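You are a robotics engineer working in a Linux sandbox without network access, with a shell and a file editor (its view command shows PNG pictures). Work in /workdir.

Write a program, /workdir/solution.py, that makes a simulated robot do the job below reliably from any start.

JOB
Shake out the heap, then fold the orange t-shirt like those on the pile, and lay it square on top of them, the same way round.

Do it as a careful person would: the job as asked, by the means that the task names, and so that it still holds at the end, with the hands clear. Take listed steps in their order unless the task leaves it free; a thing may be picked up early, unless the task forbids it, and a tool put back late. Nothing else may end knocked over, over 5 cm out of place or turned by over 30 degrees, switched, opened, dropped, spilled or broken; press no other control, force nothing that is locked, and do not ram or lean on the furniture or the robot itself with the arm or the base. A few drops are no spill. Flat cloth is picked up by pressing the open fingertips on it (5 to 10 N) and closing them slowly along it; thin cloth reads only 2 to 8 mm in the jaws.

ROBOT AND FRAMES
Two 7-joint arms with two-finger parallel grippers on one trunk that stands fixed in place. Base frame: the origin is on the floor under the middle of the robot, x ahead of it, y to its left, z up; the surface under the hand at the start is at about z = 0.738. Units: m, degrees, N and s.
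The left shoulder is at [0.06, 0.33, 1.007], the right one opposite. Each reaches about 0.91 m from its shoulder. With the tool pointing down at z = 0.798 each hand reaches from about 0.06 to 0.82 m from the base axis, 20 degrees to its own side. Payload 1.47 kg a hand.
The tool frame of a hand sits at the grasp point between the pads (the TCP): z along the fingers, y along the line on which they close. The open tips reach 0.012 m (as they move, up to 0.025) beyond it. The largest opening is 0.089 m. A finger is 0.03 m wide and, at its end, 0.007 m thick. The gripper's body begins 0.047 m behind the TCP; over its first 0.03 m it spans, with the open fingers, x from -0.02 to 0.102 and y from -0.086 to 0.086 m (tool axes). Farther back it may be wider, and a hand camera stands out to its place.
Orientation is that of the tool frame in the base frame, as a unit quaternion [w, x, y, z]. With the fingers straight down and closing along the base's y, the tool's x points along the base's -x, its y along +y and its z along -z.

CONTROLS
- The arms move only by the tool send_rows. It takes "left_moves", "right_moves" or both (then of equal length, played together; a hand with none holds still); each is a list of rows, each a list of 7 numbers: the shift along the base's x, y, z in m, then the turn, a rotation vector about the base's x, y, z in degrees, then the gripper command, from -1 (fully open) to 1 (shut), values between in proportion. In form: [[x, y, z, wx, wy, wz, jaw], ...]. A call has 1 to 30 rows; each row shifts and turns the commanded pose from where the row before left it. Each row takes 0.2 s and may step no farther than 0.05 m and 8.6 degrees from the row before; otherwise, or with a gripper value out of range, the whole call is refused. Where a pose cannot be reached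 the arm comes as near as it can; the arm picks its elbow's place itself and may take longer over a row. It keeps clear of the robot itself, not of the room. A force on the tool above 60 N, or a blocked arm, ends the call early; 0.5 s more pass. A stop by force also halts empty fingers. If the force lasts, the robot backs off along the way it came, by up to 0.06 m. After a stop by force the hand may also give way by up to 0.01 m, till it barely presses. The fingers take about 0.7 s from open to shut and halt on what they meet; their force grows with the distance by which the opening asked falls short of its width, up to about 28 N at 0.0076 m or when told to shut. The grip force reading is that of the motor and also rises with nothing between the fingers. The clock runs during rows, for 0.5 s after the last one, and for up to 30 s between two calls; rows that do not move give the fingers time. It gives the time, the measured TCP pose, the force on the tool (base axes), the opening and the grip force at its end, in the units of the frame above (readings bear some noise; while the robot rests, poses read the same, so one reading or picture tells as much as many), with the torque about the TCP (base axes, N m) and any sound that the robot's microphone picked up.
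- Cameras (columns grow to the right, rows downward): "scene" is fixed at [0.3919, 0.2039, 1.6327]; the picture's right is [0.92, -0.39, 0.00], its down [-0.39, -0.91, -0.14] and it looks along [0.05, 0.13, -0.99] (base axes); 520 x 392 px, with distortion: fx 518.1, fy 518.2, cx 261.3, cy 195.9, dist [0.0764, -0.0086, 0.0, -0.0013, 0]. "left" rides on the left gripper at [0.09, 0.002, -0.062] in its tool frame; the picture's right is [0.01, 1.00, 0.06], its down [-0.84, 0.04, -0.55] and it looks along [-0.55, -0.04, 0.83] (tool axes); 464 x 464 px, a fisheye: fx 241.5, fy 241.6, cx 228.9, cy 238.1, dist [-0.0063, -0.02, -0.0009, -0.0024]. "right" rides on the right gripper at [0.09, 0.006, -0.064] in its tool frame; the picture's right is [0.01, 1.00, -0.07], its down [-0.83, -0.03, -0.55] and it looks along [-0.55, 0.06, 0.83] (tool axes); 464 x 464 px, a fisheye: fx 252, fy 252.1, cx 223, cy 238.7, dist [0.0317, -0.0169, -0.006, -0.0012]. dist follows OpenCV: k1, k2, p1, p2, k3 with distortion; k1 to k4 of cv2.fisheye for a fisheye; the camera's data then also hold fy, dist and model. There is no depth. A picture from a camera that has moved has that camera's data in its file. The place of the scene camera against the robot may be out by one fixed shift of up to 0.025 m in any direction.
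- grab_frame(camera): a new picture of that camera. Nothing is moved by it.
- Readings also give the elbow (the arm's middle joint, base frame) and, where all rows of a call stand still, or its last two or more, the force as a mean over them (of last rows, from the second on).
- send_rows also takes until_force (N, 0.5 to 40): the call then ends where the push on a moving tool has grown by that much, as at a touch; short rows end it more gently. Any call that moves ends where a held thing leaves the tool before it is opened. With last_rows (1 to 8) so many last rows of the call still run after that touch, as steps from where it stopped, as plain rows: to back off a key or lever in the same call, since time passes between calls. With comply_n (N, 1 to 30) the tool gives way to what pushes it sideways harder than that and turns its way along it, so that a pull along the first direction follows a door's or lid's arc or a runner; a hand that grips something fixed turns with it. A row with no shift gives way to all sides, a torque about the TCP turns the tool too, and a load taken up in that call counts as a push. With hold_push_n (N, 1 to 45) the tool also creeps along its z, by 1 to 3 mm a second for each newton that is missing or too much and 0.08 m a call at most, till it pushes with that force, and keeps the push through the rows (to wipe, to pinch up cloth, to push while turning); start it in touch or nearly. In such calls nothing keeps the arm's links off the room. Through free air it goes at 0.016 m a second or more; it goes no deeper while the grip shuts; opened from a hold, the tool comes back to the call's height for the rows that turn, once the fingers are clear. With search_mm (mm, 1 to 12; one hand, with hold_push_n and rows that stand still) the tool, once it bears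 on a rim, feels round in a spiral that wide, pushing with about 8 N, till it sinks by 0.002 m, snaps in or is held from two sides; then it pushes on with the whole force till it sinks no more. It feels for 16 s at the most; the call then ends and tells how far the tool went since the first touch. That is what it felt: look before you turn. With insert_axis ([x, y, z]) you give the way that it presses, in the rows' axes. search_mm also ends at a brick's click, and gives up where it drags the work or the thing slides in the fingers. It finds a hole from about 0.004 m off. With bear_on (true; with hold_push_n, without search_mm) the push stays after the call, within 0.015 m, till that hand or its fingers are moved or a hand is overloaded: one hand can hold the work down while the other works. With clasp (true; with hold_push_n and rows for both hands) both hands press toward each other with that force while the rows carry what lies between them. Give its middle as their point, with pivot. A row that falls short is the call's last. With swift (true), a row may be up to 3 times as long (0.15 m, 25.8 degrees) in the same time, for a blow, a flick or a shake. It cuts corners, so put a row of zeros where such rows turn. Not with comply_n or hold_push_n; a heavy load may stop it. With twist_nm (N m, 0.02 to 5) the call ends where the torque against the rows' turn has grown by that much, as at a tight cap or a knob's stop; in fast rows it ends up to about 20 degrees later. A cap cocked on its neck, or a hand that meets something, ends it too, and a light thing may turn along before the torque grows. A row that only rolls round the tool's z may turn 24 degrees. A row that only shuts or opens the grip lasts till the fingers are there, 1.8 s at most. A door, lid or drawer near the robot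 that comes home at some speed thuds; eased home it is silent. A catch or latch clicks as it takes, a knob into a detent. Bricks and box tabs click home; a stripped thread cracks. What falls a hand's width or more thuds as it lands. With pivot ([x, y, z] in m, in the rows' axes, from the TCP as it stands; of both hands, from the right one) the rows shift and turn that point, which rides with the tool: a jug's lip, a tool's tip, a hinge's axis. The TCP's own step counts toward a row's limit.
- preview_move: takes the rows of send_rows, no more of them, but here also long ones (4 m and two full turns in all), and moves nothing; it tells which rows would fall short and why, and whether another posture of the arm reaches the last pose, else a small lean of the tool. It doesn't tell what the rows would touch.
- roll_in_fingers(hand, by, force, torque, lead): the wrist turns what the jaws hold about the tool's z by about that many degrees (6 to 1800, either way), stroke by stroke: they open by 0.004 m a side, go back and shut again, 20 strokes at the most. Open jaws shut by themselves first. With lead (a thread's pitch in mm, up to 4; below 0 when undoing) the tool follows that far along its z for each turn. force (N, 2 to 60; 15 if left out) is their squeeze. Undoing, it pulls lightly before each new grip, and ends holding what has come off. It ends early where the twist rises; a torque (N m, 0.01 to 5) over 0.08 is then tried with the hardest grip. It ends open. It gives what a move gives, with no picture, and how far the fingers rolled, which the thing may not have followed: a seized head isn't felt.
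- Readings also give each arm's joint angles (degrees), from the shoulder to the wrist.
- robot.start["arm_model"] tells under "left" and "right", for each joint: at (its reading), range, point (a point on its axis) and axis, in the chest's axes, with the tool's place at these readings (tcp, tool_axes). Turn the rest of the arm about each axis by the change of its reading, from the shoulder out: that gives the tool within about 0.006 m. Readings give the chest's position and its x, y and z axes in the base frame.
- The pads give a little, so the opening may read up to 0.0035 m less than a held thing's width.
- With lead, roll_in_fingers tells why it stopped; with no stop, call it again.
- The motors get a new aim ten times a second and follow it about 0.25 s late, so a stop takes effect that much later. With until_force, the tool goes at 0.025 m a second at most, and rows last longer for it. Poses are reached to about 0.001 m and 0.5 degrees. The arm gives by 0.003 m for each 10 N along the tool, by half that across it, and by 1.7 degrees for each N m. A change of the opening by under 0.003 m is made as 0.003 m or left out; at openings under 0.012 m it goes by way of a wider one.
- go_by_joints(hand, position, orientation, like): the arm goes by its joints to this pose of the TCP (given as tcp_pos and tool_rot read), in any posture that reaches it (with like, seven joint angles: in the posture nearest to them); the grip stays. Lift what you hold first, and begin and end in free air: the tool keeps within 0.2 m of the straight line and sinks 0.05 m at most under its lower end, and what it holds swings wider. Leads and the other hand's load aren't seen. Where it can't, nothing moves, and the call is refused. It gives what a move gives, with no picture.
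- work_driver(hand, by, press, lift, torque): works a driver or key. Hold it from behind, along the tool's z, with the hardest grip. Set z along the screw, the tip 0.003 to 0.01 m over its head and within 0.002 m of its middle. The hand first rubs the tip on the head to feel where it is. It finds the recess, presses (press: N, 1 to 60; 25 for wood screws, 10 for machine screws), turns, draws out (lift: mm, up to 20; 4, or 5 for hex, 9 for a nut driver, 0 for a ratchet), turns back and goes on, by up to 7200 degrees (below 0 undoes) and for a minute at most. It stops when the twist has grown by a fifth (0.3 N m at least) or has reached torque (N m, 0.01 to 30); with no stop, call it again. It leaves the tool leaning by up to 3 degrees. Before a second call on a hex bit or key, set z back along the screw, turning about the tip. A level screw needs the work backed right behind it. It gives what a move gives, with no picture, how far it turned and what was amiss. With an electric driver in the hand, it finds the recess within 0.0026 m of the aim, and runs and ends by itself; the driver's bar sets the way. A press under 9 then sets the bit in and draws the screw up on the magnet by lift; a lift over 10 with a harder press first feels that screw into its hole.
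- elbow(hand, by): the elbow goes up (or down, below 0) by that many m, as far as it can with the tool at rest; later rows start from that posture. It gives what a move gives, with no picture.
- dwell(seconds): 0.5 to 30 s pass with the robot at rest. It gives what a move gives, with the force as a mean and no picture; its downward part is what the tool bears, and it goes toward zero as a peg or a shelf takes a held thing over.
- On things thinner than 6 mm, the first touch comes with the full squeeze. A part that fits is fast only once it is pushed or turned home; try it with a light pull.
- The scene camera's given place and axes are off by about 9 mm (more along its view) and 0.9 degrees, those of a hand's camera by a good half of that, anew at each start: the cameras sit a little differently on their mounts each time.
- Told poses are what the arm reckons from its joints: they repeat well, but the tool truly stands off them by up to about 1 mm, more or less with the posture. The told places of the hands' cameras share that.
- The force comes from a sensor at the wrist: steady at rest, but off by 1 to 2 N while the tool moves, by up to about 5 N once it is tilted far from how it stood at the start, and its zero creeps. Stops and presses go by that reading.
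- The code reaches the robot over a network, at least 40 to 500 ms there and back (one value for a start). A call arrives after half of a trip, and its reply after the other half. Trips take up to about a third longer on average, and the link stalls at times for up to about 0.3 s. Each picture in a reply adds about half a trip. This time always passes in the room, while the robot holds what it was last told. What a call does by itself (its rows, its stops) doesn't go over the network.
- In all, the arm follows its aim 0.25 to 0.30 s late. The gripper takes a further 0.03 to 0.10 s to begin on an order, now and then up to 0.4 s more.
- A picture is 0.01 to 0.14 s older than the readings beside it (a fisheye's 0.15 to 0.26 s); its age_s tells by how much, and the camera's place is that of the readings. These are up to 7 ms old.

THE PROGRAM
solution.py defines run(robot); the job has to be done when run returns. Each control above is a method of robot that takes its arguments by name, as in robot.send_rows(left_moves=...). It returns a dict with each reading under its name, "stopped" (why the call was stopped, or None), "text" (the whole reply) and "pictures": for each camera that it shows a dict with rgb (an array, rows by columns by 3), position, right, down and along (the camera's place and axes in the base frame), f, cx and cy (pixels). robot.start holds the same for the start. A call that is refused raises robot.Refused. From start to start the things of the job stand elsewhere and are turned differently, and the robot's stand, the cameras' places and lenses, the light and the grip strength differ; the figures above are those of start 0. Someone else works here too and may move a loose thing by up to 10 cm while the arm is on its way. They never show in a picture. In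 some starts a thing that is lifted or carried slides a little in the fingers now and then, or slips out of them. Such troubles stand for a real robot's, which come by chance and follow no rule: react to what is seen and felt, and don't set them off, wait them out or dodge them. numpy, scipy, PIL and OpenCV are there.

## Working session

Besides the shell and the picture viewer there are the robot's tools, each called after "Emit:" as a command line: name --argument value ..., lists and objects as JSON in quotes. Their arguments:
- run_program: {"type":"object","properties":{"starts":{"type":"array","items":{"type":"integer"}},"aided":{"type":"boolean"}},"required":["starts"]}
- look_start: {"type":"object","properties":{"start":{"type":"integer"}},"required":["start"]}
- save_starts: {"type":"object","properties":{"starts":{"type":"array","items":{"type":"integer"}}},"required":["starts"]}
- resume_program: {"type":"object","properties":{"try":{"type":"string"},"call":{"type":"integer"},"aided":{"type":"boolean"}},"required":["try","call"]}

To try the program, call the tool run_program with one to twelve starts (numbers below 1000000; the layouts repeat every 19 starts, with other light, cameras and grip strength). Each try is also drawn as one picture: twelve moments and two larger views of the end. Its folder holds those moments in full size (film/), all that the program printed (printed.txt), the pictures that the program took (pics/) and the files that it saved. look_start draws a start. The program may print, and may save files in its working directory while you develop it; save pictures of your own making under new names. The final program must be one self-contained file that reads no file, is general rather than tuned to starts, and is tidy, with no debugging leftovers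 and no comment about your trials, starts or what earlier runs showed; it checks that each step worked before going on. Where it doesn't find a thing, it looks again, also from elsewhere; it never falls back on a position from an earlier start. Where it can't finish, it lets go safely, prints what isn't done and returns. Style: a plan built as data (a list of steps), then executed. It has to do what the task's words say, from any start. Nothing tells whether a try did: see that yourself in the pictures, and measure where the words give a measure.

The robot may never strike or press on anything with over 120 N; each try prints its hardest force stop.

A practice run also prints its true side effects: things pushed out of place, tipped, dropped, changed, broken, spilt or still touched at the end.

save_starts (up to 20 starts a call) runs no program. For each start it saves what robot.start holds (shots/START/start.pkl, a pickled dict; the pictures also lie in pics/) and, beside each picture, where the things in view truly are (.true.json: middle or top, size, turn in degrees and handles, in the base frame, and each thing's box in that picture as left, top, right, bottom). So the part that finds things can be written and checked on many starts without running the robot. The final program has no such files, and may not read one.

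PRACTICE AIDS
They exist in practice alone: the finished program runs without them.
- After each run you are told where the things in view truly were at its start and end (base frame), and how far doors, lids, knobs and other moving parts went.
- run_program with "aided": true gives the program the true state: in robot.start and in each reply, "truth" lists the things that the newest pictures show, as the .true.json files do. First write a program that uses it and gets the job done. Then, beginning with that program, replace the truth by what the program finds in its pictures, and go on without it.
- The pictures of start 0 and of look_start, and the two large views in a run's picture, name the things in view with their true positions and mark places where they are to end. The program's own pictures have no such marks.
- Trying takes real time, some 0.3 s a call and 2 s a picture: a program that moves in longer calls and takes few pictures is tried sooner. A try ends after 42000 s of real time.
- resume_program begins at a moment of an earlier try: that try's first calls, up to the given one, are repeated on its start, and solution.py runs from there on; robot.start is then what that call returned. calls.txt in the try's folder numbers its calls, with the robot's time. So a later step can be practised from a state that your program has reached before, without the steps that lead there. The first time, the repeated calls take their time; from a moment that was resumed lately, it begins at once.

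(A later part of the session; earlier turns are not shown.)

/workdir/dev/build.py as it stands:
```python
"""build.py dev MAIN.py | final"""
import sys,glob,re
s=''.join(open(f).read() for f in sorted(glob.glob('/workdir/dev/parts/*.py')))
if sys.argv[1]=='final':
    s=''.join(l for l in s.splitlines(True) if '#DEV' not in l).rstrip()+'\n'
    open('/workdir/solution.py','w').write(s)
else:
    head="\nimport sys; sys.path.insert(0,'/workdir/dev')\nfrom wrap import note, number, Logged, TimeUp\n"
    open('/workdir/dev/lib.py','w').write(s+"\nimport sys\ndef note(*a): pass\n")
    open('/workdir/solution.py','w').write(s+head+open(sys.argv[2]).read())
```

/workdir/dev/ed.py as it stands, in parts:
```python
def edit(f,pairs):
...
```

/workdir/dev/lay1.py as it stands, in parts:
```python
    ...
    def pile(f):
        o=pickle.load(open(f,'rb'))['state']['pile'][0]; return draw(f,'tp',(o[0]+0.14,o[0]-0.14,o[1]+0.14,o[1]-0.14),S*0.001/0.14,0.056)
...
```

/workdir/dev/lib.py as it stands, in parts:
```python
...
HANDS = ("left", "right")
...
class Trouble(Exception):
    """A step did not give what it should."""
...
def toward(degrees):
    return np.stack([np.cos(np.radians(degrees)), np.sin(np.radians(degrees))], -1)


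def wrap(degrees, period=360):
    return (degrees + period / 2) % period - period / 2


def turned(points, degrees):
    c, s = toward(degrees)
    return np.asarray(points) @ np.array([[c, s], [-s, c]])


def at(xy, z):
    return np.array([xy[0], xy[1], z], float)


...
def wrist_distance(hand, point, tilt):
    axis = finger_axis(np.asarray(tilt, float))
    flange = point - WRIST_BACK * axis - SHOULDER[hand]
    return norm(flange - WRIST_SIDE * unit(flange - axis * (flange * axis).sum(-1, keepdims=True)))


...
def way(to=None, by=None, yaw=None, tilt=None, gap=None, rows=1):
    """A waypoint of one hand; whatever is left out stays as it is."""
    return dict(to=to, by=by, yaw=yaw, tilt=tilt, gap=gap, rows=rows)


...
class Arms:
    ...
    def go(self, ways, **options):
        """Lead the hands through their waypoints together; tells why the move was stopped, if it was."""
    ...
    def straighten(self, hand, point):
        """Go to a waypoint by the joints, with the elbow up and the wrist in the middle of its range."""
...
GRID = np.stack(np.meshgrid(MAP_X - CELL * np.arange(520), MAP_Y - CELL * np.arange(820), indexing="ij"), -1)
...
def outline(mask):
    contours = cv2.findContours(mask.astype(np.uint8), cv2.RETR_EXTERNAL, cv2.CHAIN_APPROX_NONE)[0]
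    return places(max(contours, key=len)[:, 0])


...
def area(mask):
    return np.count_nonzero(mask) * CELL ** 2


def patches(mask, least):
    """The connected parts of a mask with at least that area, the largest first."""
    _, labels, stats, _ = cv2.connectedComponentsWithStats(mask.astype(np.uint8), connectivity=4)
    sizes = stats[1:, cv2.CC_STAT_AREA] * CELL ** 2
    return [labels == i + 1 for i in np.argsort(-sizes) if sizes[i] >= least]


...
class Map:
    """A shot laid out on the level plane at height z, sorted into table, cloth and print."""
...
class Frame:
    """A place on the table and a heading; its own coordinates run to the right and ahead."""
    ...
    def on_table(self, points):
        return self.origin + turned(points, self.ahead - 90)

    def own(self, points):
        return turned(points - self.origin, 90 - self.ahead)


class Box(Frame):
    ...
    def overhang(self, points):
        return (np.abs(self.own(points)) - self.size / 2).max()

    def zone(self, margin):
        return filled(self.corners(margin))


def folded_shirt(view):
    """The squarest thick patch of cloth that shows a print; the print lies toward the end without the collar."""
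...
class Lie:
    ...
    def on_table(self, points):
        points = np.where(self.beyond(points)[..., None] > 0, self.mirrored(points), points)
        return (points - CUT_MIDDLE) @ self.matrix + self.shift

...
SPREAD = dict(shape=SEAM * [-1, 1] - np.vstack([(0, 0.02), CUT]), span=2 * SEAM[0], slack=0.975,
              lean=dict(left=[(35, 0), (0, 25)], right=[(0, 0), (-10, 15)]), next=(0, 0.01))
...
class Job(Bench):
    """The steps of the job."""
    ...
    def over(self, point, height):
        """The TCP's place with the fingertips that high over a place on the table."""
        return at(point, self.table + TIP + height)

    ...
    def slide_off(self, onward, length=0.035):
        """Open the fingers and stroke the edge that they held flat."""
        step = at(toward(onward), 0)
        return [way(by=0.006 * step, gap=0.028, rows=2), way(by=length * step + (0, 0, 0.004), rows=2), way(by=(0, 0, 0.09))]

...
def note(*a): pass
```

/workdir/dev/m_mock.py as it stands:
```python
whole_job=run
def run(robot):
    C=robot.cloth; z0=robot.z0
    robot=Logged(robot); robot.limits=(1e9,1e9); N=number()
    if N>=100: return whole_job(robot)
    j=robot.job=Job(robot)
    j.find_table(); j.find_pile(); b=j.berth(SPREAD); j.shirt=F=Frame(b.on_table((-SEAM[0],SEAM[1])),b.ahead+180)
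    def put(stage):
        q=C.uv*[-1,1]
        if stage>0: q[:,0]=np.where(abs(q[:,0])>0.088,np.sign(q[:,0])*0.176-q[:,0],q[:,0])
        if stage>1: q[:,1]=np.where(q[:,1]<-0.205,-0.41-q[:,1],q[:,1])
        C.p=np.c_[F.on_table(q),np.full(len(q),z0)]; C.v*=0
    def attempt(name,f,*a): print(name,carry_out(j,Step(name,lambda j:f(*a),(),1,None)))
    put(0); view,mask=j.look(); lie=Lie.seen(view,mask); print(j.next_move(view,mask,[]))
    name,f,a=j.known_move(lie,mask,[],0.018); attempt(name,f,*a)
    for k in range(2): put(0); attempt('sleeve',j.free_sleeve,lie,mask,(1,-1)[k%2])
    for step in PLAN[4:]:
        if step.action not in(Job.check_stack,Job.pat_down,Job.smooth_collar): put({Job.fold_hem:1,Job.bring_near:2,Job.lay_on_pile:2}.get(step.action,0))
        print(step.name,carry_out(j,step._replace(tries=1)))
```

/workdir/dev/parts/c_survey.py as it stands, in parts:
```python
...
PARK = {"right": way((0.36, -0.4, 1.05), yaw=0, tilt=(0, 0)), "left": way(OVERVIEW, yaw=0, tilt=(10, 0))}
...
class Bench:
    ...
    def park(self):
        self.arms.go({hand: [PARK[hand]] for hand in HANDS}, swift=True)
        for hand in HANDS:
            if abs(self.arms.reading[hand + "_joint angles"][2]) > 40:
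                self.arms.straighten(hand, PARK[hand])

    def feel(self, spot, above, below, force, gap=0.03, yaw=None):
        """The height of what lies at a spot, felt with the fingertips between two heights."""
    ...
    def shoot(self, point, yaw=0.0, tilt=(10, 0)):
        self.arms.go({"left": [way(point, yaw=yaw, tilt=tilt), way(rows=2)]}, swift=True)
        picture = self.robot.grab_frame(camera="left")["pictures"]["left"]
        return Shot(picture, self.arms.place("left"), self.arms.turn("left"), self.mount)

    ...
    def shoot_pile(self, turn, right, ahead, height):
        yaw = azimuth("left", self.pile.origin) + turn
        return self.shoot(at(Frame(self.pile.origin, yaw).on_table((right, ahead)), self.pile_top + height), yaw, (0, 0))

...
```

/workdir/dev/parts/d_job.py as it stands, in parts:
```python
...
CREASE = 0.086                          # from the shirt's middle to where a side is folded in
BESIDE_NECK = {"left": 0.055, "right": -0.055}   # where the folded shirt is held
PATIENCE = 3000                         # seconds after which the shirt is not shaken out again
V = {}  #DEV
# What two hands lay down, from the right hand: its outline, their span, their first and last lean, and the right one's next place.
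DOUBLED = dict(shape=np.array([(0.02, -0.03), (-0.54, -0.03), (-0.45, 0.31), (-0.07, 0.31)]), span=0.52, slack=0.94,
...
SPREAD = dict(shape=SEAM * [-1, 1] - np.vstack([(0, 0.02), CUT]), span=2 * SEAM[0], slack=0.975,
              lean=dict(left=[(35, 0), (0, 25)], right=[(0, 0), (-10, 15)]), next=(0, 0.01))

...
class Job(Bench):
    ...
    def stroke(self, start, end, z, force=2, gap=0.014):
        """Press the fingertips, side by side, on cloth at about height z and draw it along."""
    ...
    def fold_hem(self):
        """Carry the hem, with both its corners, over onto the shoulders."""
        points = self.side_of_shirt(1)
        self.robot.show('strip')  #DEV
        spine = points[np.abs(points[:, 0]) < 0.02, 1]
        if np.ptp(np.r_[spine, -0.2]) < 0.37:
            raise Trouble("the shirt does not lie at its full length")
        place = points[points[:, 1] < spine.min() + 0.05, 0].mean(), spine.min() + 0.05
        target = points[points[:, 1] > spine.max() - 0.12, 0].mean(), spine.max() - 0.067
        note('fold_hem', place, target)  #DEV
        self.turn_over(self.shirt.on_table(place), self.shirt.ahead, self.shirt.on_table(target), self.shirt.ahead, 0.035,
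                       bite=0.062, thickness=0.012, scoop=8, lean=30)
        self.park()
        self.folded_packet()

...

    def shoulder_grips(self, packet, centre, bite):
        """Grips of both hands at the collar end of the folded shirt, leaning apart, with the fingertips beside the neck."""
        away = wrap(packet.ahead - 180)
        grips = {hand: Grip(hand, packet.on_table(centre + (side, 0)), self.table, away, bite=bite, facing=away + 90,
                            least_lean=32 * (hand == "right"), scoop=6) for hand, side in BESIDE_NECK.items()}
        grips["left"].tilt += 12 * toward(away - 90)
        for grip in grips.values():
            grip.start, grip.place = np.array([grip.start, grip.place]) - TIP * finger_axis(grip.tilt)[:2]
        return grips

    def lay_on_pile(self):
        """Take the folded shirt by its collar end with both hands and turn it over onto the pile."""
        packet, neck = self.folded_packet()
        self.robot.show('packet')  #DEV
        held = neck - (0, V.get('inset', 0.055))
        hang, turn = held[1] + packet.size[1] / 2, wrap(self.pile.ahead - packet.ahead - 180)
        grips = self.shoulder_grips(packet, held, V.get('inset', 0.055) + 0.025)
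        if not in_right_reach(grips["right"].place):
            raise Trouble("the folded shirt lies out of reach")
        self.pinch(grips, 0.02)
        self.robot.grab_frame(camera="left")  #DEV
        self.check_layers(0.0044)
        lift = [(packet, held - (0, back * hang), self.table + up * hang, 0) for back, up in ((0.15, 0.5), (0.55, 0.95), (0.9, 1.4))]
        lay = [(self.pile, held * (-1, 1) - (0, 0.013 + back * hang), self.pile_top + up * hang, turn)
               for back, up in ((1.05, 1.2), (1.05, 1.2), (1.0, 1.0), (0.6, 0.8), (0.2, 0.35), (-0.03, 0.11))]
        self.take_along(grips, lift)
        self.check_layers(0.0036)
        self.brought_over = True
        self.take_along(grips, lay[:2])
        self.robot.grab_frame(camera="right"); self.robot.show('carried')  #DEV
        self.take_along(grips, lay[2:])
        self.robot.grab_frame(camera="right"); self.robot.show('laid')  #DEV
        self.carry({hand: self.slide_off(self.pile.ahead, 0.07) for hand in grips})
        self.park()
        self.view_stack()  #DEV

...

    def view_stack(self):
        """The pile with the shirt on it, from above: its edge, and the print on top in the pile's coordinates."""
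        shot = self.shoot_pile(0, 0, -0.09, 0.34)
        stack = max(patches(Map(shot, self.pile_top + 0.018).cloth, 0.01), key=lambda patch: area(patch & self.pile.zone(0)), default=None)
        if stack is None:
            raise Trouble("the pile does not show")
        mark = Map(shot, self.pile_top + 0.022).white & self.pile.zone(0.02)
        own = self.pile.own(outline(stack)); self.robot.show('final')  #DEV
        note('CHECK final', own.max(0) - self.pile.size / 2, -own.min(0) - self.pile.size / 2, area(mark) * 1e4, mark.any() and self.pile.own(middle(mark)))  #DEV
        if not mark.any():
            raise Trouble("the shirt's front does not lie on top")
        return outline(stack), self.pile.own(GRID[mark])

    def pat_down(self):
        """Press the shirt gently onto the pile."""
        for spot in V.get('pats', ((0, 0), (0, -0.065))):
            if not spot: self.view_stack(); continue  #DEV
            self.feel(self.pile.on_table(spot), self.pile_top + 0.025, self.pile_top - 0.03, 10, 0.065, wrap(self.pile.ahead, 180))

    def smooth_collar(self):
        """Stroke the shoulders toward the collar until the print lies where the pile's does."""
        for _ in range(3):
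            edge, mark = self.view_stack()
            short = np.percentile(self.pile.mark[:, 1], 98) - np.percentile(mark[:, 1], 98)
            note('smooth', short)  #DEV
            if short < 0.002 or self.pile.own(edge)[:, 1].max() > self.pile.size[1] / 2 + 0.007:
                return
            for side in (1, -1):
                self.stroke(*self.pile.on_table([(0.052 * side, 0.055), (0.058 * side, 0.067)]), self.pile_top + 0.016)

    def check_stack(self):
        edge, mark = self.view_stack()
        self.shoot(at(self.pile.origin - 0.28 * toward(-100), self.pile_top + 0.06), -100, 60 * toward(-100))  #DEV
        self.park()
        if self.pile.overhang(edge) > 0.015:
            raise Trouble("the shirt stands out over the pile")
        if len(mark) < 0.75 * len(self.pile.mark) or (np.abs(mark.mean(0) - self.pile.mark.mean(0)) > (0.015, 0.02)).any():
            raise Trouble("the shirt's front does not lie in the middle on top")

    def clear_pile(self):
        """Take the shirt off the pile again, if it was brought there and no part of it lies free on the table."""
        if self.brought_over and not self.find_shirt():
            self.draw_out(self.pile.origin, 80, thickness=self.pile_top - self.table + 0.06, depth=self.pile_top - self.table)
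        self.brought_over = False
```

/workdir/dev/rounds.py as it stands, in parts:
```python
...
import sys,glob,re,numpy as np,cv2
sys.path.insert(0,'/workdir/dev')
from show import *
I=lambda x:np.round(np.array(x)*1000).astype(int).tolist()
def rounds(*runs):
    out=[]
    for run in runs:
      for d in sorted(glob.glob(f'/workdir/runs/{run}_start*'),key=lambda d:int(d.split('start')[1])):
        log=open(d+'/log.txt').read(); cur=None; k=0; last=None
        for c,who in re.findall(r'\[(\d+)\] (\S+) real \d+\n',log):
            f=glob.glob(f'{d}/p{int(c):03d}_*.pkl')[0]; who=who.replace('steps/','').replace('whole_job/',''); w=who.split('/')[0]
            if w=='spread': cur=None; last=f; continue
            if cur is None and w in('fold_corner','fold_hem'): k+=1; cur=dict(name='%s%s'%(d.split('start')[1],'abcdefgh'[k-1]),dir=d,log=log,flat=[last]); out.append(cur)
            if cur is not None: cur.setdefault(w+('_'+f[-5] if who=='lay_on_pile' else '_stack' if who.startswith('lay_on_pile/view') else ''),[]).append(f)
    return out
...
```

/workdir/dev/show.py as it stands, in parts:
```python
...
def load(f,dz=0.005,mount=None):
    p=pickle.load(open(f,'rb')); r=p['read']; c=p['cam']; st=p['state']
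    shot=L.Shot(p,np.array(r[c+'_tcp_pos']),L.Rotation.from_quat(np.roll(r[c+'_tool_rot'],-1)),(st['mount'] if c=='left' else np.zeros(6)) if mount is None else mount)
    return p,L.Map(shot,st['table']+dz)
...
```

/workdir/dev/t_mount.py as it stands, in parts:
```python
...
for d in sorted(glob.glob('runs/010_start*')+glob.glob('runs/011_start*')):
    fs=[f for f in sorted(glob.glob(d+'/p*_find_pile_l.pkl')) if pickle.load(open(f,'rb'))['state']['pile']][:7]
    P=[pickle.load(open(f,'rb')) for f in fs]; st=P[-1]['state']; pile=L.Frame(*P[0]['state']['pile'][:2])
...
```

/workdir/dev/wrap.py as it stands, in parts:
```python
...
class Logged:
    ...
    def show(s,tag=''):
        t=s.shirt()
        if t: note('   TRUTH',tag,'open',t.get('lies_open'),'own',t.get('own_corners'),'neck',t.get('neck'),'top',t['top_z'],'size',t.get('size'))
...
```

```bash
cd /workdir; cat dev/parts/b_see.py
```

```text
# ---------------------------------------------------------------- pictures as maps of the table

CELL = 0.002
MAP_X, MAP_Y = 1.1, 1.3                 # the map's far left corner
GRID = np.stack(np.meshgrid(MAP_X - CELL * np.arange(520), MAP_Y - CELL * np.arange(820), indexing="ij"), -1)


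def cells(points):
    """Column and row in the map of places on the table."""
    points = np.asarray(points, float)
    return np.stack([MAP_Y - points[..., 1], MAP_X - points[..., 0]], -1) / CELL


def places(columns_rows):
    return np.array([MAP_X, MAP_Y]) - CELL * np.asarray(columns_rows, float)[..., ::-1]


def sample(field, points):
    return ndi.map_coordinates(field, np.moveaxis(cells(np.atleast_2d(points))[..., ::-1], -1, 0), order=1, mode="nearest")


def filled(polygon):
    mask = np.zeros(GRID.shape[:2], np.uint8)
    return cv2.fillPoly(mask, [np.round(16 * cells(polygon)).astype(np.int32)], 1, shift=4) > 0


def hull(points):
    return filled(cv2.convexHull(points.astype(np.float32))[:, 0])


def distance_field(mask):
    """Distance to a mask's edge, below zero inside it."""
    inside, outside = (cv2.distanceTransform(m.astype(np.uint8), cv2.DIST_L2, cv2.DIST_MASK_PRECISE) for m in (mask, ~mask))
    return np.where(mask, 0.5 - inside, outside - 0.5) * CELL


def outline(mask):
    contours = cv2.findContours(mask.astype(np.uint8), cv2.RETR_EXTERNAL, cv2.CHAIN_APPROX_NONE)[0]
    return places(max(contours, key=len)[:, 0])


def middle(mask):
    return GRID[mask].mean(0)


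def area(mask):
    return np.count_nonzero(mask) * CELL ** 2


def patches(mask, least):
    """The connected parts of a mask with at least that area, the largest first."""
    _, labels, stats, _ = cv2.connectedComponentsWithStats(mask.astype(np.uint8), connectivity=4)
    sizes = stats[1:, cv2.CC_STAT_AREA] * CELL ** 2
    return [labels == i + 1 for i in np.argsort(-sizes) if sizes[i] >= least]


def morphed(mask, operation, radius):
    disc = cv2.getStructuringElement(cv2.MORPH_ELLIPSE, (2 * round(radius / CELL) + 1,) * 2)
    return cv2.morphologyEx(mask.astype(np.uint8), operation, disc) > 0


class Shot:
    """A hand camera's picture, with the camera's place corrected for how it sits on its bracket."""

    def __init__(self, picture, tool_place, tool_rotation, mount):
        self.picture = picture
        self.told_axes = np.array([picture["right"], picture["down"], picture["along"]])
        self.remount(mount)
        fingertips = tool_place + tool_rotation.apply([0.018, 0, TIP])
        self.past_fingers = np.cross(tool_rotation.apply([0, 1, 0]), fingertips - self.place)

    def remount(self, mount):
        self.place = self.picture["position"] + mount[:3] @ self.told_axes
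        self.axes = Rotation.from_rotvec(mount[3:]).as_matrix() @ self.told_axes

    def pixels(self, points):
        """Where points show in the fisheye picture, and their angles from its axis."""
        lens, seen = self.picture, (points - self.place) @ self.axes.T
        angle = np.arctan2(norm(seen[..., :2]), seen[..., 2])
        bent = angle * np.polyval([*lens["dist"][::-1], 1], angle ** 2)
        return unit(seen[..., :2]) * bent[..., None] * [lens["f"], lens["fy"]] + [lens["cx"], lens["cy"]], angle


class Map:
    """A shot laid out on the level plane at height z, sorted into table, cloth and print."""

    def __init__(self, shot, z):
        self.shot, self.z = shot, z
        rgb = shot.picture["rgb"]
        points = np.dstack([GRID, np.full(GRID.shape[:2], z)])
        pixels, angle = shot.pixels(points)
        self.seen = (angle < 1.05) & ((points - shot.place) @ shot.past_fingers > 0)
        self.seen &= ((pixels > 1) & (pixels < np.array(rgb.shape[1::-1]) - 2)).all(-1)
        smooth = cv2.GaussianBlur(rgb.astype(np.float32), (0, 0), 0.6)
        self.colour = cv2.remap(smooth, pixels.astype(np.float32), None, cv2.INTER_LINEAR) + 4
        red, green, blue = np.moveaxis(self.colour, -1, 0)
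        redness = np.log(red / green)
        central = self.seen & (np.abs(GRID - [0.6, 0.45]) < [0.26, 0.5]).all(-1) & (redness < 0.15) & (green > 25)
        if area(central) < 0.003:
            raise Trouble("the table does not show in the picture")
        ground = np.median(self.colour[central], 0)
        redness -= np.log(ground[0] / ground[1])
        self.bare = morphed(self.seen & (redness < 0.18) & (green < 1.6 * ground[1]), cv2.MORPH_OPEN, 0.006)
        self.orange = morphed(self.seen & (redness > 0.6), cv2.MORPH_OPEN, 0.002)
        dye = np.median(self.colour[self.orange], 0) if self.orange.any() else ground
        white = self.seen & (redness > 0.12) & (red > 0.8 * dye[0]) & (green > 0.5 * (dye[0] + dye[1]))
        self.cloth = ndi.binary_fill_holes(self.orange | white & morphed(self.orange, cv2.MORPH_CLOSE, 0.03))
        self.white = white & self.cloth & (blue > 1.6 * dye[2])


def corner_grip(mask, tip, inset):
    """A place just inside a corner of the cloth, and the heading from there into the cloth."""
    inward = unit(middle(mask & (norm(GRID - tip) < 0.04)) - tip)
    return tip + inset * inward, float(heading(inward))


def nearest(points, point):
    return points[np.argmin(norm(points - point))]


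def farthest(points, point):
    return points[np.argmax(norm(points - point))]


def tips(edge, centre):
    """The points of an edge that stand out from the centre farther than their neighbours do, the farthest first."""
    reach = norm(edge - centre)
    highest = reach >= np.where(norm(edge[:, None] - edge) < 0.04, reach, 0).max(1)
    return edge[highest][np.argsort(-reach[highest])]


def resampled(polygon, step):
    ring = np.vstack([polygon, polygon[:1]])
    run_length = np.r_[0, np.cumsum(norm(np.diff(ring, axis=0)))]
    marks = np.arange(0, run_length[-1], step)
    return np.stack([np.interp(marks, run_length, ring[:, k]) for k in (0, 1)], -1)


def whole(half):
    """A symmetric outline from its right half."""
    half = np.array(half, float)
    return np.vstack([half, half[-2:0:-1] * [-1, 1]])


class Frame:
    """A place on the table and a heading; its own coordinates run to the right and ahead."""

    def __init__(self, origin, ahead):
        self.origin, self.ahead = np.asarray(origin, float), float(ahead)

    def on_table(self, points):
        return self.origin + turned(points, self.ahead - 90)

    def own(self, points):
        return turned(points - self.origin, 90 - self.ahead)


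class Box(Frame):
    """The rectangle that folded cloth fills, heading roughly the given way."""

    def __init__(self, mask, roughly, within=40):
        points = GRID[mask]

        def extent(ahead):
            return np.percentile(turned(points, 90 - ahead), [1.5, 98.5], axis=0)

        ahead = min(roughly + np.arange(-within - 0.1, within + 1), key=lambda a: np.prod(np.diff(extent(a), axis=0)))
        low, high = extent(ahead)
        super().__init__(turned((low + high) / 2, ahead - 90), ahead)
        self.size = (high - low) / 0.97
        self.mark = None                # the points of the print on top, in its own coordinates

    def corners(self, margin):
        return self.on_table((self.size / 2 + margin) * [(1, 1), (1, -1), (-1, -1), (-1, 1)])

    def overhang(self, points):
        return (np.abs(self.own(points)) - self.size / 2).max()

    def zone(self, margin):
        return filled(self.corners(margin))


def folded_shirt(view):
    """The squarest thick patch of cloth that shows a print; the print lies toward the end without the collar."""
    best, best_score = None, 0.001
    for core in patches(distance_field(view.cloth) < -0.06, 0.001):
        around = view.cloth & (distance_field(core) < 0.09)
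        mark = view.white & (distance_field(core) < 0.055)
        if mark.any():
            box = Box(around, heading(middle(around) - middle(mark)))
            score = area(mark) * (area(around & box.zone(0)) / area(around | box.zone(0))) ** 4
            if score > best_score:
                best, best_score, box.mark = box, score, box.own(GRID[mark])
    return best


def match(view, pattern, near):
    """Where in a map a square piece of another map shows again, or None."""
    reach, size = 20, len(pattern)
    window = cv2.getRectSubPix(view.colour[..., 2].copy(), (size + 2 * reach,) * 2, tuple(cells(near)))
    likeness = cv2.resize(cv2.matchTemplate(window, pattern, cv2.TM_CCOEFF_NORMED), None, fx=9, fy=9,
                          interpolation=cv2.INTER_CUBIC)
    _, best, _, spot = cv2.minMaxLoc(likeness)
    return places(cells(near) + (np.array(spot) - 4) / 9 - reach) if best > 0.8 else None


def camera_mount(sightings, guess):
    """How the camera sits on its bracket, from where a point of known height shows in several shots."""
    def misses(values):
        for shot, _ in sightings:
            shot.remount(values[:6])
        return np.concatenate([(shot.pixels(values[6:])[0] - pixel) / 0.4 for shot, pixel in sightings]
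                              + [values[:3] / 0.004, values[3:6] / 0.008, (values[8:] - guess[2]) / 0.002])

    found = least_squares(misses, np.r_[np.zeros(6), guess], x_scale=0.01, loss="soft_l1")
    note('mount', found.x, 'misses', found.fun)  #DEV
    return found.x[:6] if len(sightings) > 3 and np.median(np.abs(found.fun)) < 2 else None


# ---------------------------------------------------------------- the shirt's cut
# Shirt coordinates: across the shirt to the right, and along it toward the collar, from the back of the neck.

CUT = whole([(0, 0), (0.03, 0.001), (0.056, 0.012), (0.068, 0), (0.138, -0.036), (0.245, -0.102),
             (0.196, -0.176), (0.152, -0.163), (0.152, -0.402), (0, -0.402)])
CUT_EDGE = resampled(CUT, 0.012)
CUT_ORIGIN = np.array([0.55, 0.7])      # where the cut is drawn in the map
CUT_FIELD = distance_field(filled(CUT + CUT_ORIGIN))
CUT_MIDDLE = middle(CUT_FIELD < 0) - CUT_ORIGIN
CUT_AREA = area(CUT_FIELD < 0)
PRINT = np.array([0, -0.165])
NO_CREASE = 0.4


def cut_distance(points):
    return sample(CUT_FIELD, points + CUT_ORIGIN)


def find_neck(frame, mask, tolerance):
    """The back of the neck, between the collar's two points at the end that the frame heads to; None if they do not show."""
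    points, across = frame.own(outline(mask)), np.arange(-0.064, 0.065, CELL)
    wanted, best, least = np.interp(np.abs(across), *CUT[:5].T), None, tolerance
    for x in np.arange(-0.04, 0.04, CELL / 2):
        rest = np.where(np.abs(points[:, 0] - x - across[:, None]) < CELL, points[:, 1], -1).max(1) - wanted
        line = np.polyfit(across, rest, 1)
        misfit = np.std(rest - np.polyval(line, across))
        if misfit < least:
            best, least = np.array([x, line[1]]), misfit
    note('NECK', best, least)  #DEV
    return best


def rings(mask):
    """A mask sampled on rings about its middle."""
    radii = np.arange(0.005, 0.33, 0.01)[:, None, None]
    return sample(mask.astype(np.float32), middle(mask) + radii * toward(np.arange(0, 360, 4))), radii[..., 0]


class Lie:
    """How the shirt lies: its cut, doubled over along one crease, a little stretched, turned and shifted."""

    shapes = []

    def __init__(self, values):
        self.shift, self.angle = values[:2], np.degrees(values[2])
        self.error = self.face = None
        self.normal, self.offset = toward(np.degrees(values[3])), values[4]
        self.matrix = turned(np.eye(2) + [[values[5], values[7]], [values[7], values[6]]], self.angle)
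        self.values = values  #DEV

    def beyond(self, points):
        return (points - CUT_MIDDLE) @ self.normal - self.offset

    def mirrored(self, points):
        return points - 2 * self.beyond(points)[..., None] * self.normal

    def distance(self, points):
        """Distance to the doubled cut's edge, below zero inside it."""
        return np.maximum(np.minimum(cut_distance(points), cut_distance(self.mirrored(points))), self.beyond(points))

    def on_table(self, points):
        points = np.where(self.beyond(points)[..., None] > 0, self.mirrored(points), points)
        return (points - CUT_MIDDLE) @ self.matrix + self.shift

    def in_shirt(self, points):
        return (points - self.shift) @ np.linalg.inv(self.matrix) + CUT_MIDDLE

    def frame(self):
        """At the back of the neck, heading from the hem to the collar."""
        return Frame(self.shift - CUT_MIDDLE @ self.matrix, heading(self.matrix[1]))

    @classmethod
    def misfit(cls, values, edge, field):
        lie = cls(values)
        uncovered = np.maximum(sample(field, lie.on_table(CUT_EDGE)), 0)
        return np.r_[lie.distance(lie.in_shirt(edge)), uncovered, 0.5 * values[5:]]

    @classmethod
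    def catalogue(cls):
        if not cls.shapes:
            creases = [(a, d) for a in np.radians(np.arange(0, 360, 15)) for d in (0.01, 0.03, 0.05, 0.08, 0.11, 0.14, 0.17)]
            for crease in creases + [(0, NO_CREASE)]:
                mask = cls(np.r_[0, 0, 0, crease, 0, 0, 0]).distance(GRID - CUT_ORIGIN) < 0
                shape, radii = rings(mask)
                off_centre = middle(mask) - CUT_ORIGIN - CUT_MIDDLE
                cls.shapes.append((crease, off_centre, np.fft.rfft(shape * radii).conj(), (shape * radii).sum()))
        return cls.shapes

    @classmethod
    def seen(cls, view, mask):
        """The lie that explains a mask, or None. Its error is the misfit of the edge; its face is 1 with the print up."""
        if area(mask) < 0.52 * CUT_AREA:
            return None
        shape, radii = rings(mask)
        spectrum, centre, guesses = np.fft.rfft(shape), middle(mask), []
        for crease, off_centre, known, size in cls.catalogue():
            overlap = np.fft.irfft((spectrum * known).sum(0))
            angle = 4 * np.argmax(overlap)
            score = overlap.max() / (size + (shape * radii).sum() - overlap.max())
            guesses.append((score, np.r_[centre - turned(off_centre, angle), np.radians(angle), crease, 0, 0, 0]))
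        edge, field = resampled(outline(mask), 0.008), distance_field(mask)
        best = min((least_squares(cls.misfit, guess, args=(edge, field), loss="soft_l1", f_scale=0.004,
                                  x_scale=[1, 1, 5, 5, 1, 5, 5, 5], max_nfev=30)
                    for _, guess in sorted(guesses, key=lambda g: -g[0])[:12]), key=lambda found: found.cost)
        lie = cls(best.x)
        lie.error = np.sqrt(np.sum(best.fun ** 2) / len(edge))
        print_shows = area(view.white & mask & (lie.beyond(lie.in_shirt(GRID)) < -0.035)) > 2e-5
        lie.face = 1 if print_shows == (lie.beyond(PRINT) < 0) else -1
        return lie if lie.error < 0.018 * area(mask) / CUT_AREA else None
```

```bash
cd /workdir; python3 - <<'E'
import sys,glob,re,pickle,numpy as np
sys.path.insert(0,'dev'); import lib as L
st=pickle.load(open(glob.glob('shots/*/start.pkl')[0],'rb'))
am=st['arm_model']['left']; print(type(am), am.keys() if hasattr(am,'keys') else len(am))
for j in am['joints']: print(j)
# end of C move: berth and q
for d in sorted(glob.glob('runs/01[89]_start*'),key=lambda d:int(d.split('start')[1])):
    log=open(d+'/log.txt').read(); out=[]
    for m in re.finditer(r'ACT C\nberth \[(.*?)\] (\S+) .*\n((?:.*\n){1,16}?)span (\S+)\n.*\n(.*)\n',log):
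        o=np.array(m.group(1).split(),float); a=float(m.group(2)); span=float(m.group(4)); F=L.Frame(o,a)
        p=L.at(F.on_table((-span,-0.041)),0.785); wd=L.wrist_distance('left',p,25*L.toward(a))
        q=re.search(r'q\[(.*?)\]',m.group(5)).group(1).split(',')
        out.append('%s%s/%s'%('X' if 'blocked' in m.group(5) else '',q[3].strip(),q[4].strip()))
    if out: print(d[14:],o,a,'wd %.3f'%wd,' '.join(out))
E
```

```text
<class 'dict'> dict_keys(['at', 'range', 'point', 'axis', 'slides', 'tcp', 'tool_axes'])Traceback (most recent call last):
  File "<stdin>", line 5, in <module>
KeyError: 'joints'
```

```bash
cd /workdir; python3 - <<'E'
import sys,glob,re,pickle,numpy as np
sys.path.insert(0,'dev'); import lib as L
st=pickle.load(open(glob.glob('shots/*/start.pkl')[0],'rb'))
am=st['arm_model']['left']; print(am['range'])
for d in sorted(glob.glob('runs/01[89]_start*'),key=lambda d:int(d.split('start')[1])):
    log=open(d+'/log.txt').read(); out=[]
    for m in re.finditer(r'ACT C\nberth \[(.*?)\] (\S+) .*\n((?:.*\n){1,16}?)span (\S+)\n.*\n(.*)\n',log):
        o=np.array(m.group(1).split(),float); a=float(m.group(2)); span=float(m.group(4)); F=L.Frame(o,a)
        p=L.at(F.on_table((-span,-0.041)),0.785); wd=L.wrist_distance('left',p,25*L.toward(a))
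        q=re.search(r'q\[(.*?)\]',m.group(5)).group(1).split(',')
        out.append('%s%s/%s'%('X' if 'blocked' in m.group(5) else '',q[3].strip(),q[4].strip()))
    if out: print(d[14:],o,a,'wd %.3f'%wd,' '.join(out))
E
```

```text
[[-175.0, 175.0], [-116.0, 118.0], [-175.0, 175.0], [-3.0, 181.0], [-175.0, 175.0], [-95.0, 178.0], [-175.0, 175.0]]
78 [0.31 0.27] -5.0 wd 0.211 160/62 160/58 159/65
79 [0.31 0.26] -5.0 wd 0.193 157/74 166/-72 160/74 161/72
80 [0.31 0.27] -5.0 wd 0.216 162/46 163/35 160/65
81 [0.31 0.24] 0.0 wd 0.162 167/64 166/76 168/67
82 [0.35 0.26] -10.0 wd 0.255 150/65 157/-26 150/66 150/63
83 [0.31 0.24] 0.0 wd 0.154 167/70 173/49 167/75 170/65
84 [0.31 0.26] -5.0 wd 0.197 163/62 165/38 159/70
85 [0.31 0.27] -10.0 wd 0.231 156/62 X155/67 X152/64 154/62 154/64 160/57 160/44
86 [0.32 0.29] -10.0 wd 0.252 152/64 X153/65 X152/60 157/16 154/45 154/36 154/46 X152/61 154/52 157/18 152/37 154/35
87 [0.34 0.41] -25.0 wd 0.426 117/-38 119/12
88 [0.35 0.25] -10.0 wd 0.243 159/28 154/69
89 [0.31 0.24] 0.0 wd 0.157 167/78 170/57 164/83 168/56 167/78
90 [0.31 0.27] -5.0 wd 0.219 160/61 156/66 157/66
92 [0.33 0.25] -5.0 wd 0.202 159/67 164/47 163/48 159/67 164/48
93 [0.35 0.35] -20.0 wd 0.355 131/37 133/29 134/37
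94 [0.32 0.25] -5.0 wd 0.202 160/69 158/70
95 [0.35 0.27] -10.0 wd 0.260 152/68 153/49
96 [0.34 0.37] -20.0 wd 0.372 129/37 127/42 127/42 128/40 128/42 128/39 130/30 124/48 129/40 130/40 128/41
97 [0.31 0.27] -5.0 wd 0.211 160/66 162/61 160/60 160/60
99 [0.31 0.28] -5.0 wd 0.226 158/64 160/43Traceback (most recent call last):
  File "<stdin>", line 10, in <module>
AttributeError: 'NoneType' object has no attribute 'group'
```

```bash
cd /workdir; cat dev/wrap.py | head -70; cat > dev/m_prev.py <<'E'
import copy
def run(robot):
    job=Job(robot); arms=job.arms
    for hand, point in PARK.items(): arms.straighten(hand, point)
    job.park()
    class Fake:
        def send_rows(s,**k):
            r=robot.preview_move(**k); s.text=r['text']; return dict(arms.reading,stopped=None,text='')
    for o,a in (((0.32,0.29),-10),((0.31,0.27),-10),((0.31,0.28),-5),((0.31,0.33),-15)):
        berth=Frame(o,a); span=0.29
        def both(stations,lean):
            return {hand: [way(job.over(berth.on_table((-span * (hand == "left"), ahead)), height), yaw=a+90,
                               tilt=turned(np.dot(shares, lean[hand]), berth.ahead - 90))
                           for ahead, height, *shares in stations] for hand in HANDS}
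        arms.go(both([(0.1,0.45,0,0)],SPREAD['lean']),swift=True)
        print(o,a,arms.go(both([(0.25,0.4,1,0),(0.11,0.14,0.2,0.8)],SPREAD['lean'])))
        for l,r,ln in (((0,25),(-10,15),0.035),((0,25),(-10,15),0.06),((0,25),(-10,8),0.035),((0,25),(-18,15),0.035),((0,18),(-10,15),0.035)):
            lean=dict(left=[(35,0),l],right=[(0,0),r])
            f=Fake(); A=copy.copy(arms); A.robot=f; A.gap=dict(arms.gap); A.told=dict(arms.told); A.stance=dict(arms.stance)
            A.go({h:w+job.slide_off(a+180,ln) for h,w in both([(0.04,0.045,0,1),(0,0.018,0,1)],lean).items()})
            print('  ',l,r,ln,f.text[:260].replace('\n',' '))
E
python3 dev/build.py dev dev/m_prev.py
```

```text
"""practice only: logs every call and keeps the pictures"""
import os,time,pickle,traceback,numpy as np
np.set_printoptions(precision=4,suppress=True,linewidth=250,legacy='1.25')
def note(*a):
    with open('log.txt','a') as f: print(*[round(x,4) if isinstance(x,float) else x for x in a],file=f)
def number():
    try: return int(os.getcwd().split('start')[-1].split('_')[0])
    except Exception: return 0
class TimeUp(BaseException): pass
class Logged:
    def __init__(s,robot,limit=1e9):
        s.r=robot; s.start=robot.start; s.Refused=robot.Refused; s.n=0; s.last=robot.start; s.tag=''; s.t0=time.time(); s.limit=limit; s.truth=robot.start.get('truth'); s.job=None
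    def shirt(s):
        for t in s.truth or []:
            if t['name']=='orange t-shirt': return t
    def show(s,tag=''):
        t=s.shirt()
        if t: note('   TRUTH',tag,'open',t.get('lies_open'),'own',t.get('own_corners'),'neck',t.get('neck'),'top',t['top_z'],'size',t.get('size'))
    def __getattr__(s,name):
        def call(**kw):
            if time.time()-s.t0>s.limit: raise TimeUp()
            t=time.time(); s.n+=1
            who='/'.join(f.name for f in traceback.extract_stack()[:-1] if 'solution' in f.filename and f.name not in('go','run','carry_out','<module>'))
            try: r=getattr(s.r,name)(**kw)
            except s.Refused as e: note(s.n,name,who,'REFUSED',e); raise
            if r.get('truth'): s.truth=r['truth']
            msg=f"[{s.n}] {who} real {time.time()-t:.0f}"
            if 'left_tcp_pos' in r:
                s.last=r; msg+=f" t={r['time_s']} {(r['stopped'] or '')[:90]}"
                for h in('left','right'):
                    if h+'_moves' in kw or kw.get('hand')==h:
                        msg+=f" {h[0]}:{r[h+'_tcp_pos']} F{r[h+'_ft_force']} w{r[h+'_grip_width']} q{[round(a) for a in r[h+'_joint angles']]}"
                ex=[l for l in r['text'].split('\n') if l and not l.startswith(('left_','right_','time_s','chest','left joints','right joints','stopped in'))]
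                if ex: msg+=' EXTRA'+str(ex)
            else:
                cam=kw['camera']; j=s.job
                state=dict(mount=j.mount,table=j.table,pile=j.pile and (j.pile.origin,j.pile.ahead,j.pile.size),pile_top=j.pile_top) if j else {}
                pickle.dump(dict(r['pictures'][cam],truth=r.get('truth'),cam=cam,state=state,read={k:v for k,v in s.last.items() if k not in('pictures','text','truth')}),open(f"p{s.n:03d}_{who.split('/')[0]}_{cam[0]}.pkl",'wb'))
            note(msg)
            return r
        return call
```

Emit:
run_program --starts '[86]' --aided true

```text
start 86: the program ran to its end; ended at 38 s after 31 calls; force stops 0; side effects: none; picture: runs/020_start86/film.png
truly, at the start (base frame, m): orange t-shirt middle [0.502, 0.371, 0.773], its own corners (two of the hem, then the upper outer ends) [[0.423, 0.371, 0.743], [0.495, 0.377, 0.743], [0.545, 0.27, 0.742], [0.452, 0.451, 0.742]], the middle of its top edge [0.584, 0.345, 0.746], 21% lying open; folded orange t-shirt middle [0.398, 0.067, 0.771]; folded orange t-shirt middle [0.401, 0.075, 0.751]
truly, at the end (base frame, m): orange t-shirt middle [0.502, 0.371, 0.773], its own corners (two of the hem, then the upper outer ends) [[0.423, 0.371, 0.743], [0.495, 0.377, 0.743], [0.545, 0.27, 0.742], [0.452, 0.451, 0.742]], the middle of its top edge [0.584, 0.345, 0.746], 21% lying open; folded orange t-shirt middle [0.398, 0.067, 0.771]; folded orange t-shirt middle [0.401, 0.075, 0.751]
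(0.32, 0.29) -10 None
   (0, 25) (-10, 15) 0.035 every row is in reach
   (0, 25) (-10, 15) 0.06 every row is in reach
   (0, 25) (-10, 8) 0.035 every row is in reach
   (0, 25) (-18, 15) 0.035 every row is in reach
   (0, 18) (-10, 15) 0.035 every row is in reach
(0.31, 0.27) -10 None
   (0, 25) (-10, 15) 0.035 every row is in reach
   (0, 25) (-10, 15) 0.06 every row is in reach
   (0, 25) (-10, 8) 0.035 every row is in reach
   (0, 25) (-18, 15) 0.035 every row is in reach
   (0, 18) (-10, 15) 0.035 every row is in reach
(0.31, 0.28) -5 None
   (0, 25) (-10, 15) 0.035 every row is in reach
   (0, 25) (-10, 15) 0.06 left hand would fall short: row 10 (row 10: the arm would meet the other arm; short by 0.024 m and 0.0 degrees; another posture of the arm reaches the last pose) right hand would fall short: row 10 (row 10: the arm would meet the other arm; short by 0.024 m an
   (0, 25) (-10, 8) 0.035 every row is in reach
   (0, 25) (-18, 15) 0.035 every row is in reach
   (0, 18) (-10, 15) 0.035 every row is in reach
(0.31, 0.33) -15 None
   (0, 25) (-10, 15) 0.035 every row is in reach
   (0, 25) (-10, 15) 0.06 every row is in reach
   (0, 25) (-10, 8) 0.035 every row is in reach
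   (0, 25) (-18, 15) 0.035 every row is in reach
   (0, 18) (-10, 15) 0.035 every row is in reach
```

```bash
cd /workdir; grep -n "^CREASE" dev/parts/bak0*/d_job.py dev/bak0*/d_job.py bak0*/d_job.py 2>/dev/null; python3 dev/t_fin.py 018 2>&1 | grep check_stack | sed 's/.*seen/seen/' | tr '\n' ';' | cut -c1-1300; echo; python3 - <<'E'
import sys,glob,re,pickle,numpy as np
sys.path.insert(0,'/workdir/dev')
from rounds import *
for d in sorted(glob.glob('runs/019_start*')):
    f=sorted(glob.glob(d+'/p*_find_pile_l.pkl')+[g for g in glob.glob(d+'/p*') if 'whole' in g and False])
    log=open(d+'/log.txt').read()
    c=re.findall(r'\[(\d+)\] \S*measure_pile\S* real \d+\n',log)[0]
    f=glob.glob(f'{d}/p{int(c):03d}_*')[0]
    p=pickle.load(open(f,'rb')); s=p['state']
    p,v=load(f,s['pile_top']-0.008-s['table']); B=L.folded_shirt(v)
    m=max(L.patches(v.cloth,0.01),key=lambda q:L.area(q&B.zone(0))); own=B.own(L.outline(m))
    print(d[14:],I(B.size),I(own.max(0)-B.size/2),I(-own.min(0)-B.size/2),round(len(B.mark)*4e-2),I(B.mark.mean(0)),I(np.percentile(B.mark[:,1],98)))
E
```

```text
dev/bak012/d_job.py:8:CREASE = 0.086                          # from the shirt's middle to where a side is folded in
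dev/bak013/d_job.py:9:CREASE = 0.083                          # from the shirt's middle to where a side is folded in
dev/bak018/d_job.py:9:CREASE = 0.083                          # from the shirt's middle to where a side is folded in
seen [-5  9  8 -6] print 61 [ -6 -46];seen [ 2  0 12 -3] print 65 [  0 -27];seen [-2 19 -4 -9] print 65 [  1 -45];seen [ 1 14  3 -3] print 65 [  1 -41];seen [ 0 10 13 -3] print 64 [-19 -39];seen [ 2 12 12 -3] print 66 [-10 -36];seen [ 6  0 -1 -5] print 44 [  8 -45];seen [-4  0  7 -1] print 45 [  0 -49];seen [ 2  6  1 -6] print 66 [  8 -41];seen [-2  4  9 -4] print 67 [ -5 -37];seen [-5  3  3 -6] print 69 [-12 -44];seen [-4  5  3 -4] print 70 [ -6 -43];seen [-3 14 -4 -7] print 62 [  3 -29];seen [-4  4 11 -4] print 63 [ -9 -34];seen [ 0  2  9 -7] print 63 [ -4 -17];seen [33 -1 -3 44] print 19 [ 53 -54];seen [-3 -1 11  7] print 67 [ -5 -51];seen [ 1 11  9 -3] print 66 [ -6 -36];seen [ 1 19  4 -6] print 65 [ -3 -15];seen [-5 18 13 -3] print 68 [ -6 -38];seen [26  5 -3  7] print 71 [  7 -35];seen [13  1  1  1] print 61 [ -2 -43];seen [0 5 5 2] print 64 [  1 -43];seen [ 4 14  7 -6] print 67 [ -7 -23];seen [-4 18 16 -3] print 67 [ -5 -15];seen [-2  7 11 -4] print 66 [ -4 -32];

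100 [182, 212] [1, 7] [4, 2] 85 [-4, -47] -2
104 [182, 213] [2, 9] [3, 2] 87 [-4, -47] -1
112 [180, 208] [1, 9] [3, 1] 76 [-6, -43] -1
86 [180, 211] [2, 8] [4, 2] 72 [-4, -43] -2
88 [181, 211] [2, 8] [3, 2] 74 [-5, -45] -2
89 [180, 210] [2, 8] [3, 2] 86 [-4, -47] -1
90 [181, 212] [2, 8] [2, 2] 72 [-5, -44] -2
92 [181, 211] [3, 8] [3, 2] 72 [-6, -43] -1
94 [182, 212] [2, 8] [5, 2] 81 [-4, -47] -2
95 [182, 213] [2, 8] [3, 2] 75 [-5, -44] -1
97 [183, 213] [2, 7] [1, 2] 71 [-5, -44] -2
99 [181, 213] [2, 8] [3, 2] 81 [-4, -47] -2
```

```bash
cd /workdir; mkdir -p dev/bak019; cp dev/parts/*.py dev/bak019/; python3 - <<'E'
import sys; sys.path.insert(0,'dev')
from ed import edit
edit('d_job.py',[
("CREASE = 0.086 ","CREASE = 0.084 "),
("BESIDE_NECK = {\"left\": 0.055, \"right\": -0.055}   # where the folded shirt is held\n",
 "BESIDE_NECK, BELOW_NECK = {\"left\": 0.055, \"right\": -0.055}, 0.055   # where the folded shirt is held\n"
 "PATS = [(0, 0), (0, -0.065), (0.035, -0.075), (-0.035, -0.075), (0.035, -0.005), (-0.035, -0.005)]\n"),
("V = {}  #DEV\n",""),
("right=[(0, 0), (-10, 15)])","right=[(0, 0), (-12, 11)])"),
("neck - (0, V.get('inset', 0.055))","neck - (0, BELOW_NECK)"),
("self.shoulder_grips(packet, held, V.get('inset', 0.055) + 0.025)","self.shoulder_grips(packet, held)"),
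("def shoulder_grips(self, packet, centre, bite):","def shoulder_grips(self, packet, centre):"),
("self.table, away, bite=bite, facing=away + 90,\n                            least_lean","self.table, away, bite=BELOW_NECK + 0.025,\n                            facing=away + 90, least_lean"),
("spine.max() - 0.067","spine.max() - 0.072"),
("(0, 0.013 + back * hang)","(0, 0.014 + back * hang)"),
(("    def view_stack(self):","    def clear_pile(self):"),'''    def view_stack(self):
        """The pile with the shirt on it, from above: its edge, and how far the print on top lies aside and ahead."""
        shot = self.shoot_pile(0, 0, -0.09, 0.34)
        found = patches(Map(shot, self.pile_top + 0.018).cloth, 0.01)
        mark = self.pile.own(GRID[Map(shot, self.pile_top + 0.022).white & self.pile.zone(0.02)])
        if not found or len(mark) < 0.5 * len(self.pile.mark):
            raise Trouble("the shirt's front does not lie on top")
        edge = outline(max(found, key=lambda patch: area(patch & self.pile.zone(0))))
        own = self.pile.own(edge); self.robot.show('final')  #DEV
        note('CHECK final', own.max(0) - self.pile.size / 2, -own.min(0) - self.pile.size / 2, len(mark) * 0.04, mark.mean(0))  #DEV
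        return edge, mark[:, 0].mean(), np.percentile(mark[:, 1], 98) - np.percentile(self.pile.mark[:, 1], 98)

    def pat_down(self):
        """Press the shirt gently onto the pile."""
        self.view_stack()
        for spot in self.pile.on_table(PATS):
            self.feel(spot, self.pile_top + 0.025, self.pile_top - 0.03, 10, 0.065, wrap(self.pile.ahead, 180))

    def smooth_collar(self):
        """Stroke the shoulders toward the collar until the print lies where the pile's does."""
        for strokes in range(3):
            edge, _, ahead = self.view_stack()
            note('smooth', ahead)  #DEV
            if (strokes and ahead > -0.003) or self.pile.own(edge)[:, 1].max() > self.pile.size[1] / 2 + 0.009:
                return
            for side in (1, -1):
                self.stroke(*self.pile.on_table([(0.052 * side, 0.055), (0.058 * side, 0.067)]), self.pile_top + 0.016)

    def check_stack(self):
        edge, aside, ahead = self.view_stack()
        self.shoot(at(self.pile.origin - 0.28 * toward(-100), self.pile_top + 0.06), -100, 60 * toward(-100))  #DEV
        self.park()
        if self.pile.overhang(edge) > 0.017:
            raise Trouble("the shirt stands out over the pile")
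        if abs(aside) > 0.018 or not -0.012 < ahead < 0.022:
            raise Trouble("the shirt's front does not lie in the middle on top")

'''),
])
E
grep -n "def clear_pile" -A6 dev/parts/d_job.py; cat dev/ed.py; for d in runs/019_start*; do echo -n "${d##*start}: "; python3 - $d <<'E'
import sys,re
print(re.findall(r'^smooth (\S+)',open(sys.argv[1]+'/log.txt').read(),re.M))
E
done
```

```text
484:    def clear_pile(self):
485-        """Take the shirt off the pile again, if it was brought there and no part of it lies free on the table."""
486-        if self.brought_over and not self.find_shirt():
487-            self.draw_out(self.pile.origin, 80, thickness=self.pile_top - self.table + 0.06, depth=self.pile_top - self.table)
488-        self.brought_over = False
def edit(f,pairs):
    p='/workdir/dev/parts/'+f; s=open(p).read()
    for a,b in pairs:
        if isinstance(a,tuple):
            assert s.count(a[0])==1,(f,a); i=s.index(a[0]); j=s.index(a[1],i) if a[1] else len(s); s=s[:i]+b+s[j:]
        else:
            assert s.count(a)==1,(f,a,s.count(a)); s=s.replace(a,b)
    open(p,'w').write(s)
100: ['-0.0086', '0.0016']
104: ['0.0062', '0.0002', '0.0074', '-0.0027', '0.0045']
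112: ['0.0101', '0.0041', '-0.004', '0.0224', '0.015', '0.0083']
86: ['0.0197', '0.0115', '0.0035']
88: ['0.0185', '0.0099', '0.0015']
89: ['0.0098', '0.0002', '0.0113', '-0.0058']
90: ['0.02', '0.0125', '0.0052', '0.0138']
92: ['0.0193', '0.0141', '0.0069', '0.0179', '0.0132', '0.0087']
94: ['0.0031', '-0.0069', '0.02']
95: ['0.0037', '-0.0057', '-0.0018']
97: ['0.0129', '0.005', '-0.0015']
99: ['0.0025', '-0.0052', '0.0078', '-0.0012']
```

```bash
cd /workdir; python3 dev/build.py dev dev/m_mock.py; timeout 400 python3 dev/mock2.py 15 2>&1 | tail -5 | cut -c1-250; python3 dev/build.py final; grep -n 'V\.\|V\[\|note(\|sys\.\|DEV\|show(' solution.py; python3 - <<'E'
import ast,builtins,collections,re
s=open('/workdir/solution.py').read(); t=ast.parse(s)
stores=set(); loads=collections.Counter(); attrs=collections.Counter()
for n in ast.walk(t):
    if isinstance(n,ast.Name): (stores.add(n.id) if isinstance(n.ctx,ast.Store) else loads.update([n.id]))
    elif isinstance(n,(ast.FunctionDef,ast.ClassDef)): stores.add(n.name)
    elif isinstance(n,ast.arg): stores.add(n.arg)
    elif isinstance(n,ast.alias): stores.add(n.asname or n.name)
    elif isinstance(n,ast.ExceptHandler) and n.name: stores.add(n.name)
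    elif isinstance(n,ast.Attribute) and isinstance(n.ctx,ast.Load): attrs.update([n.attr])
print('undefined',[n for n in loads if n not in stores and not hasattr(builtins,n)])
print('unused',[n for n in stores if not loads[n] and not attrs[n]])
print('attr stored never read',{n.attr for n in ast.walk(t) if isinstance(n,ast.Attribute) and isinstance(n.ctx,ast.Store) and not attrs[n.attr]})
print(len(s.splitlines()),max(map(len,s.splitlines())))
E
```

```text
lay the shirt on the pile the folded shirt is not of the pile's size and shape
pat it down None
smooth its collar None
see that it lies neatly on the pile None
15 ok 254 mount [ 0.0054  0.0005 -0.0068  0.0027 -0.0028  0.0053] pile [0.417 0.167] -14.6 0.75
undefined []
unused ['_', 'run']
attr stored never read {'z'}
1142 146
```

```bash
cd /workdir; python3 - <<'E'
import sys; sys.path.insert(0,'dev')
from ed import edit
edit('b_see.py',[("        self.shot, self.z = shot, z\n","        self.shot = shot\n        self.z = z  #DEV\n")])
E
python3 dev/build.py dev dev/m_mock.py; python3 dev/build.py final; python3 -c "import solution"; cp solution.py dev/final_v1.py
```

```text
(no output)
```

Emit:
run_program --starts '[113,114,115,116,117,118,119,120,121,122,123,124]'

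```text
start 113: the simulator could not run this start; take another

start 114: the simulator could not run this start; take another

start 115: the simulator could not run this start; take another

start 116: the simulator could not run this start; take another

start 117: the simulator could not run this start; take another

start 118: the simulator could not run this start; take another

start 119: the simulator could not run this start; take another

start 120: the simulator could not run this start; take another

start 121: the simulator could not run this start; take another

start 122: the simulator could not run this start; take another

start 123: the simulator could not run this start; take another

start 124: the simulator could not run this start; take another
```

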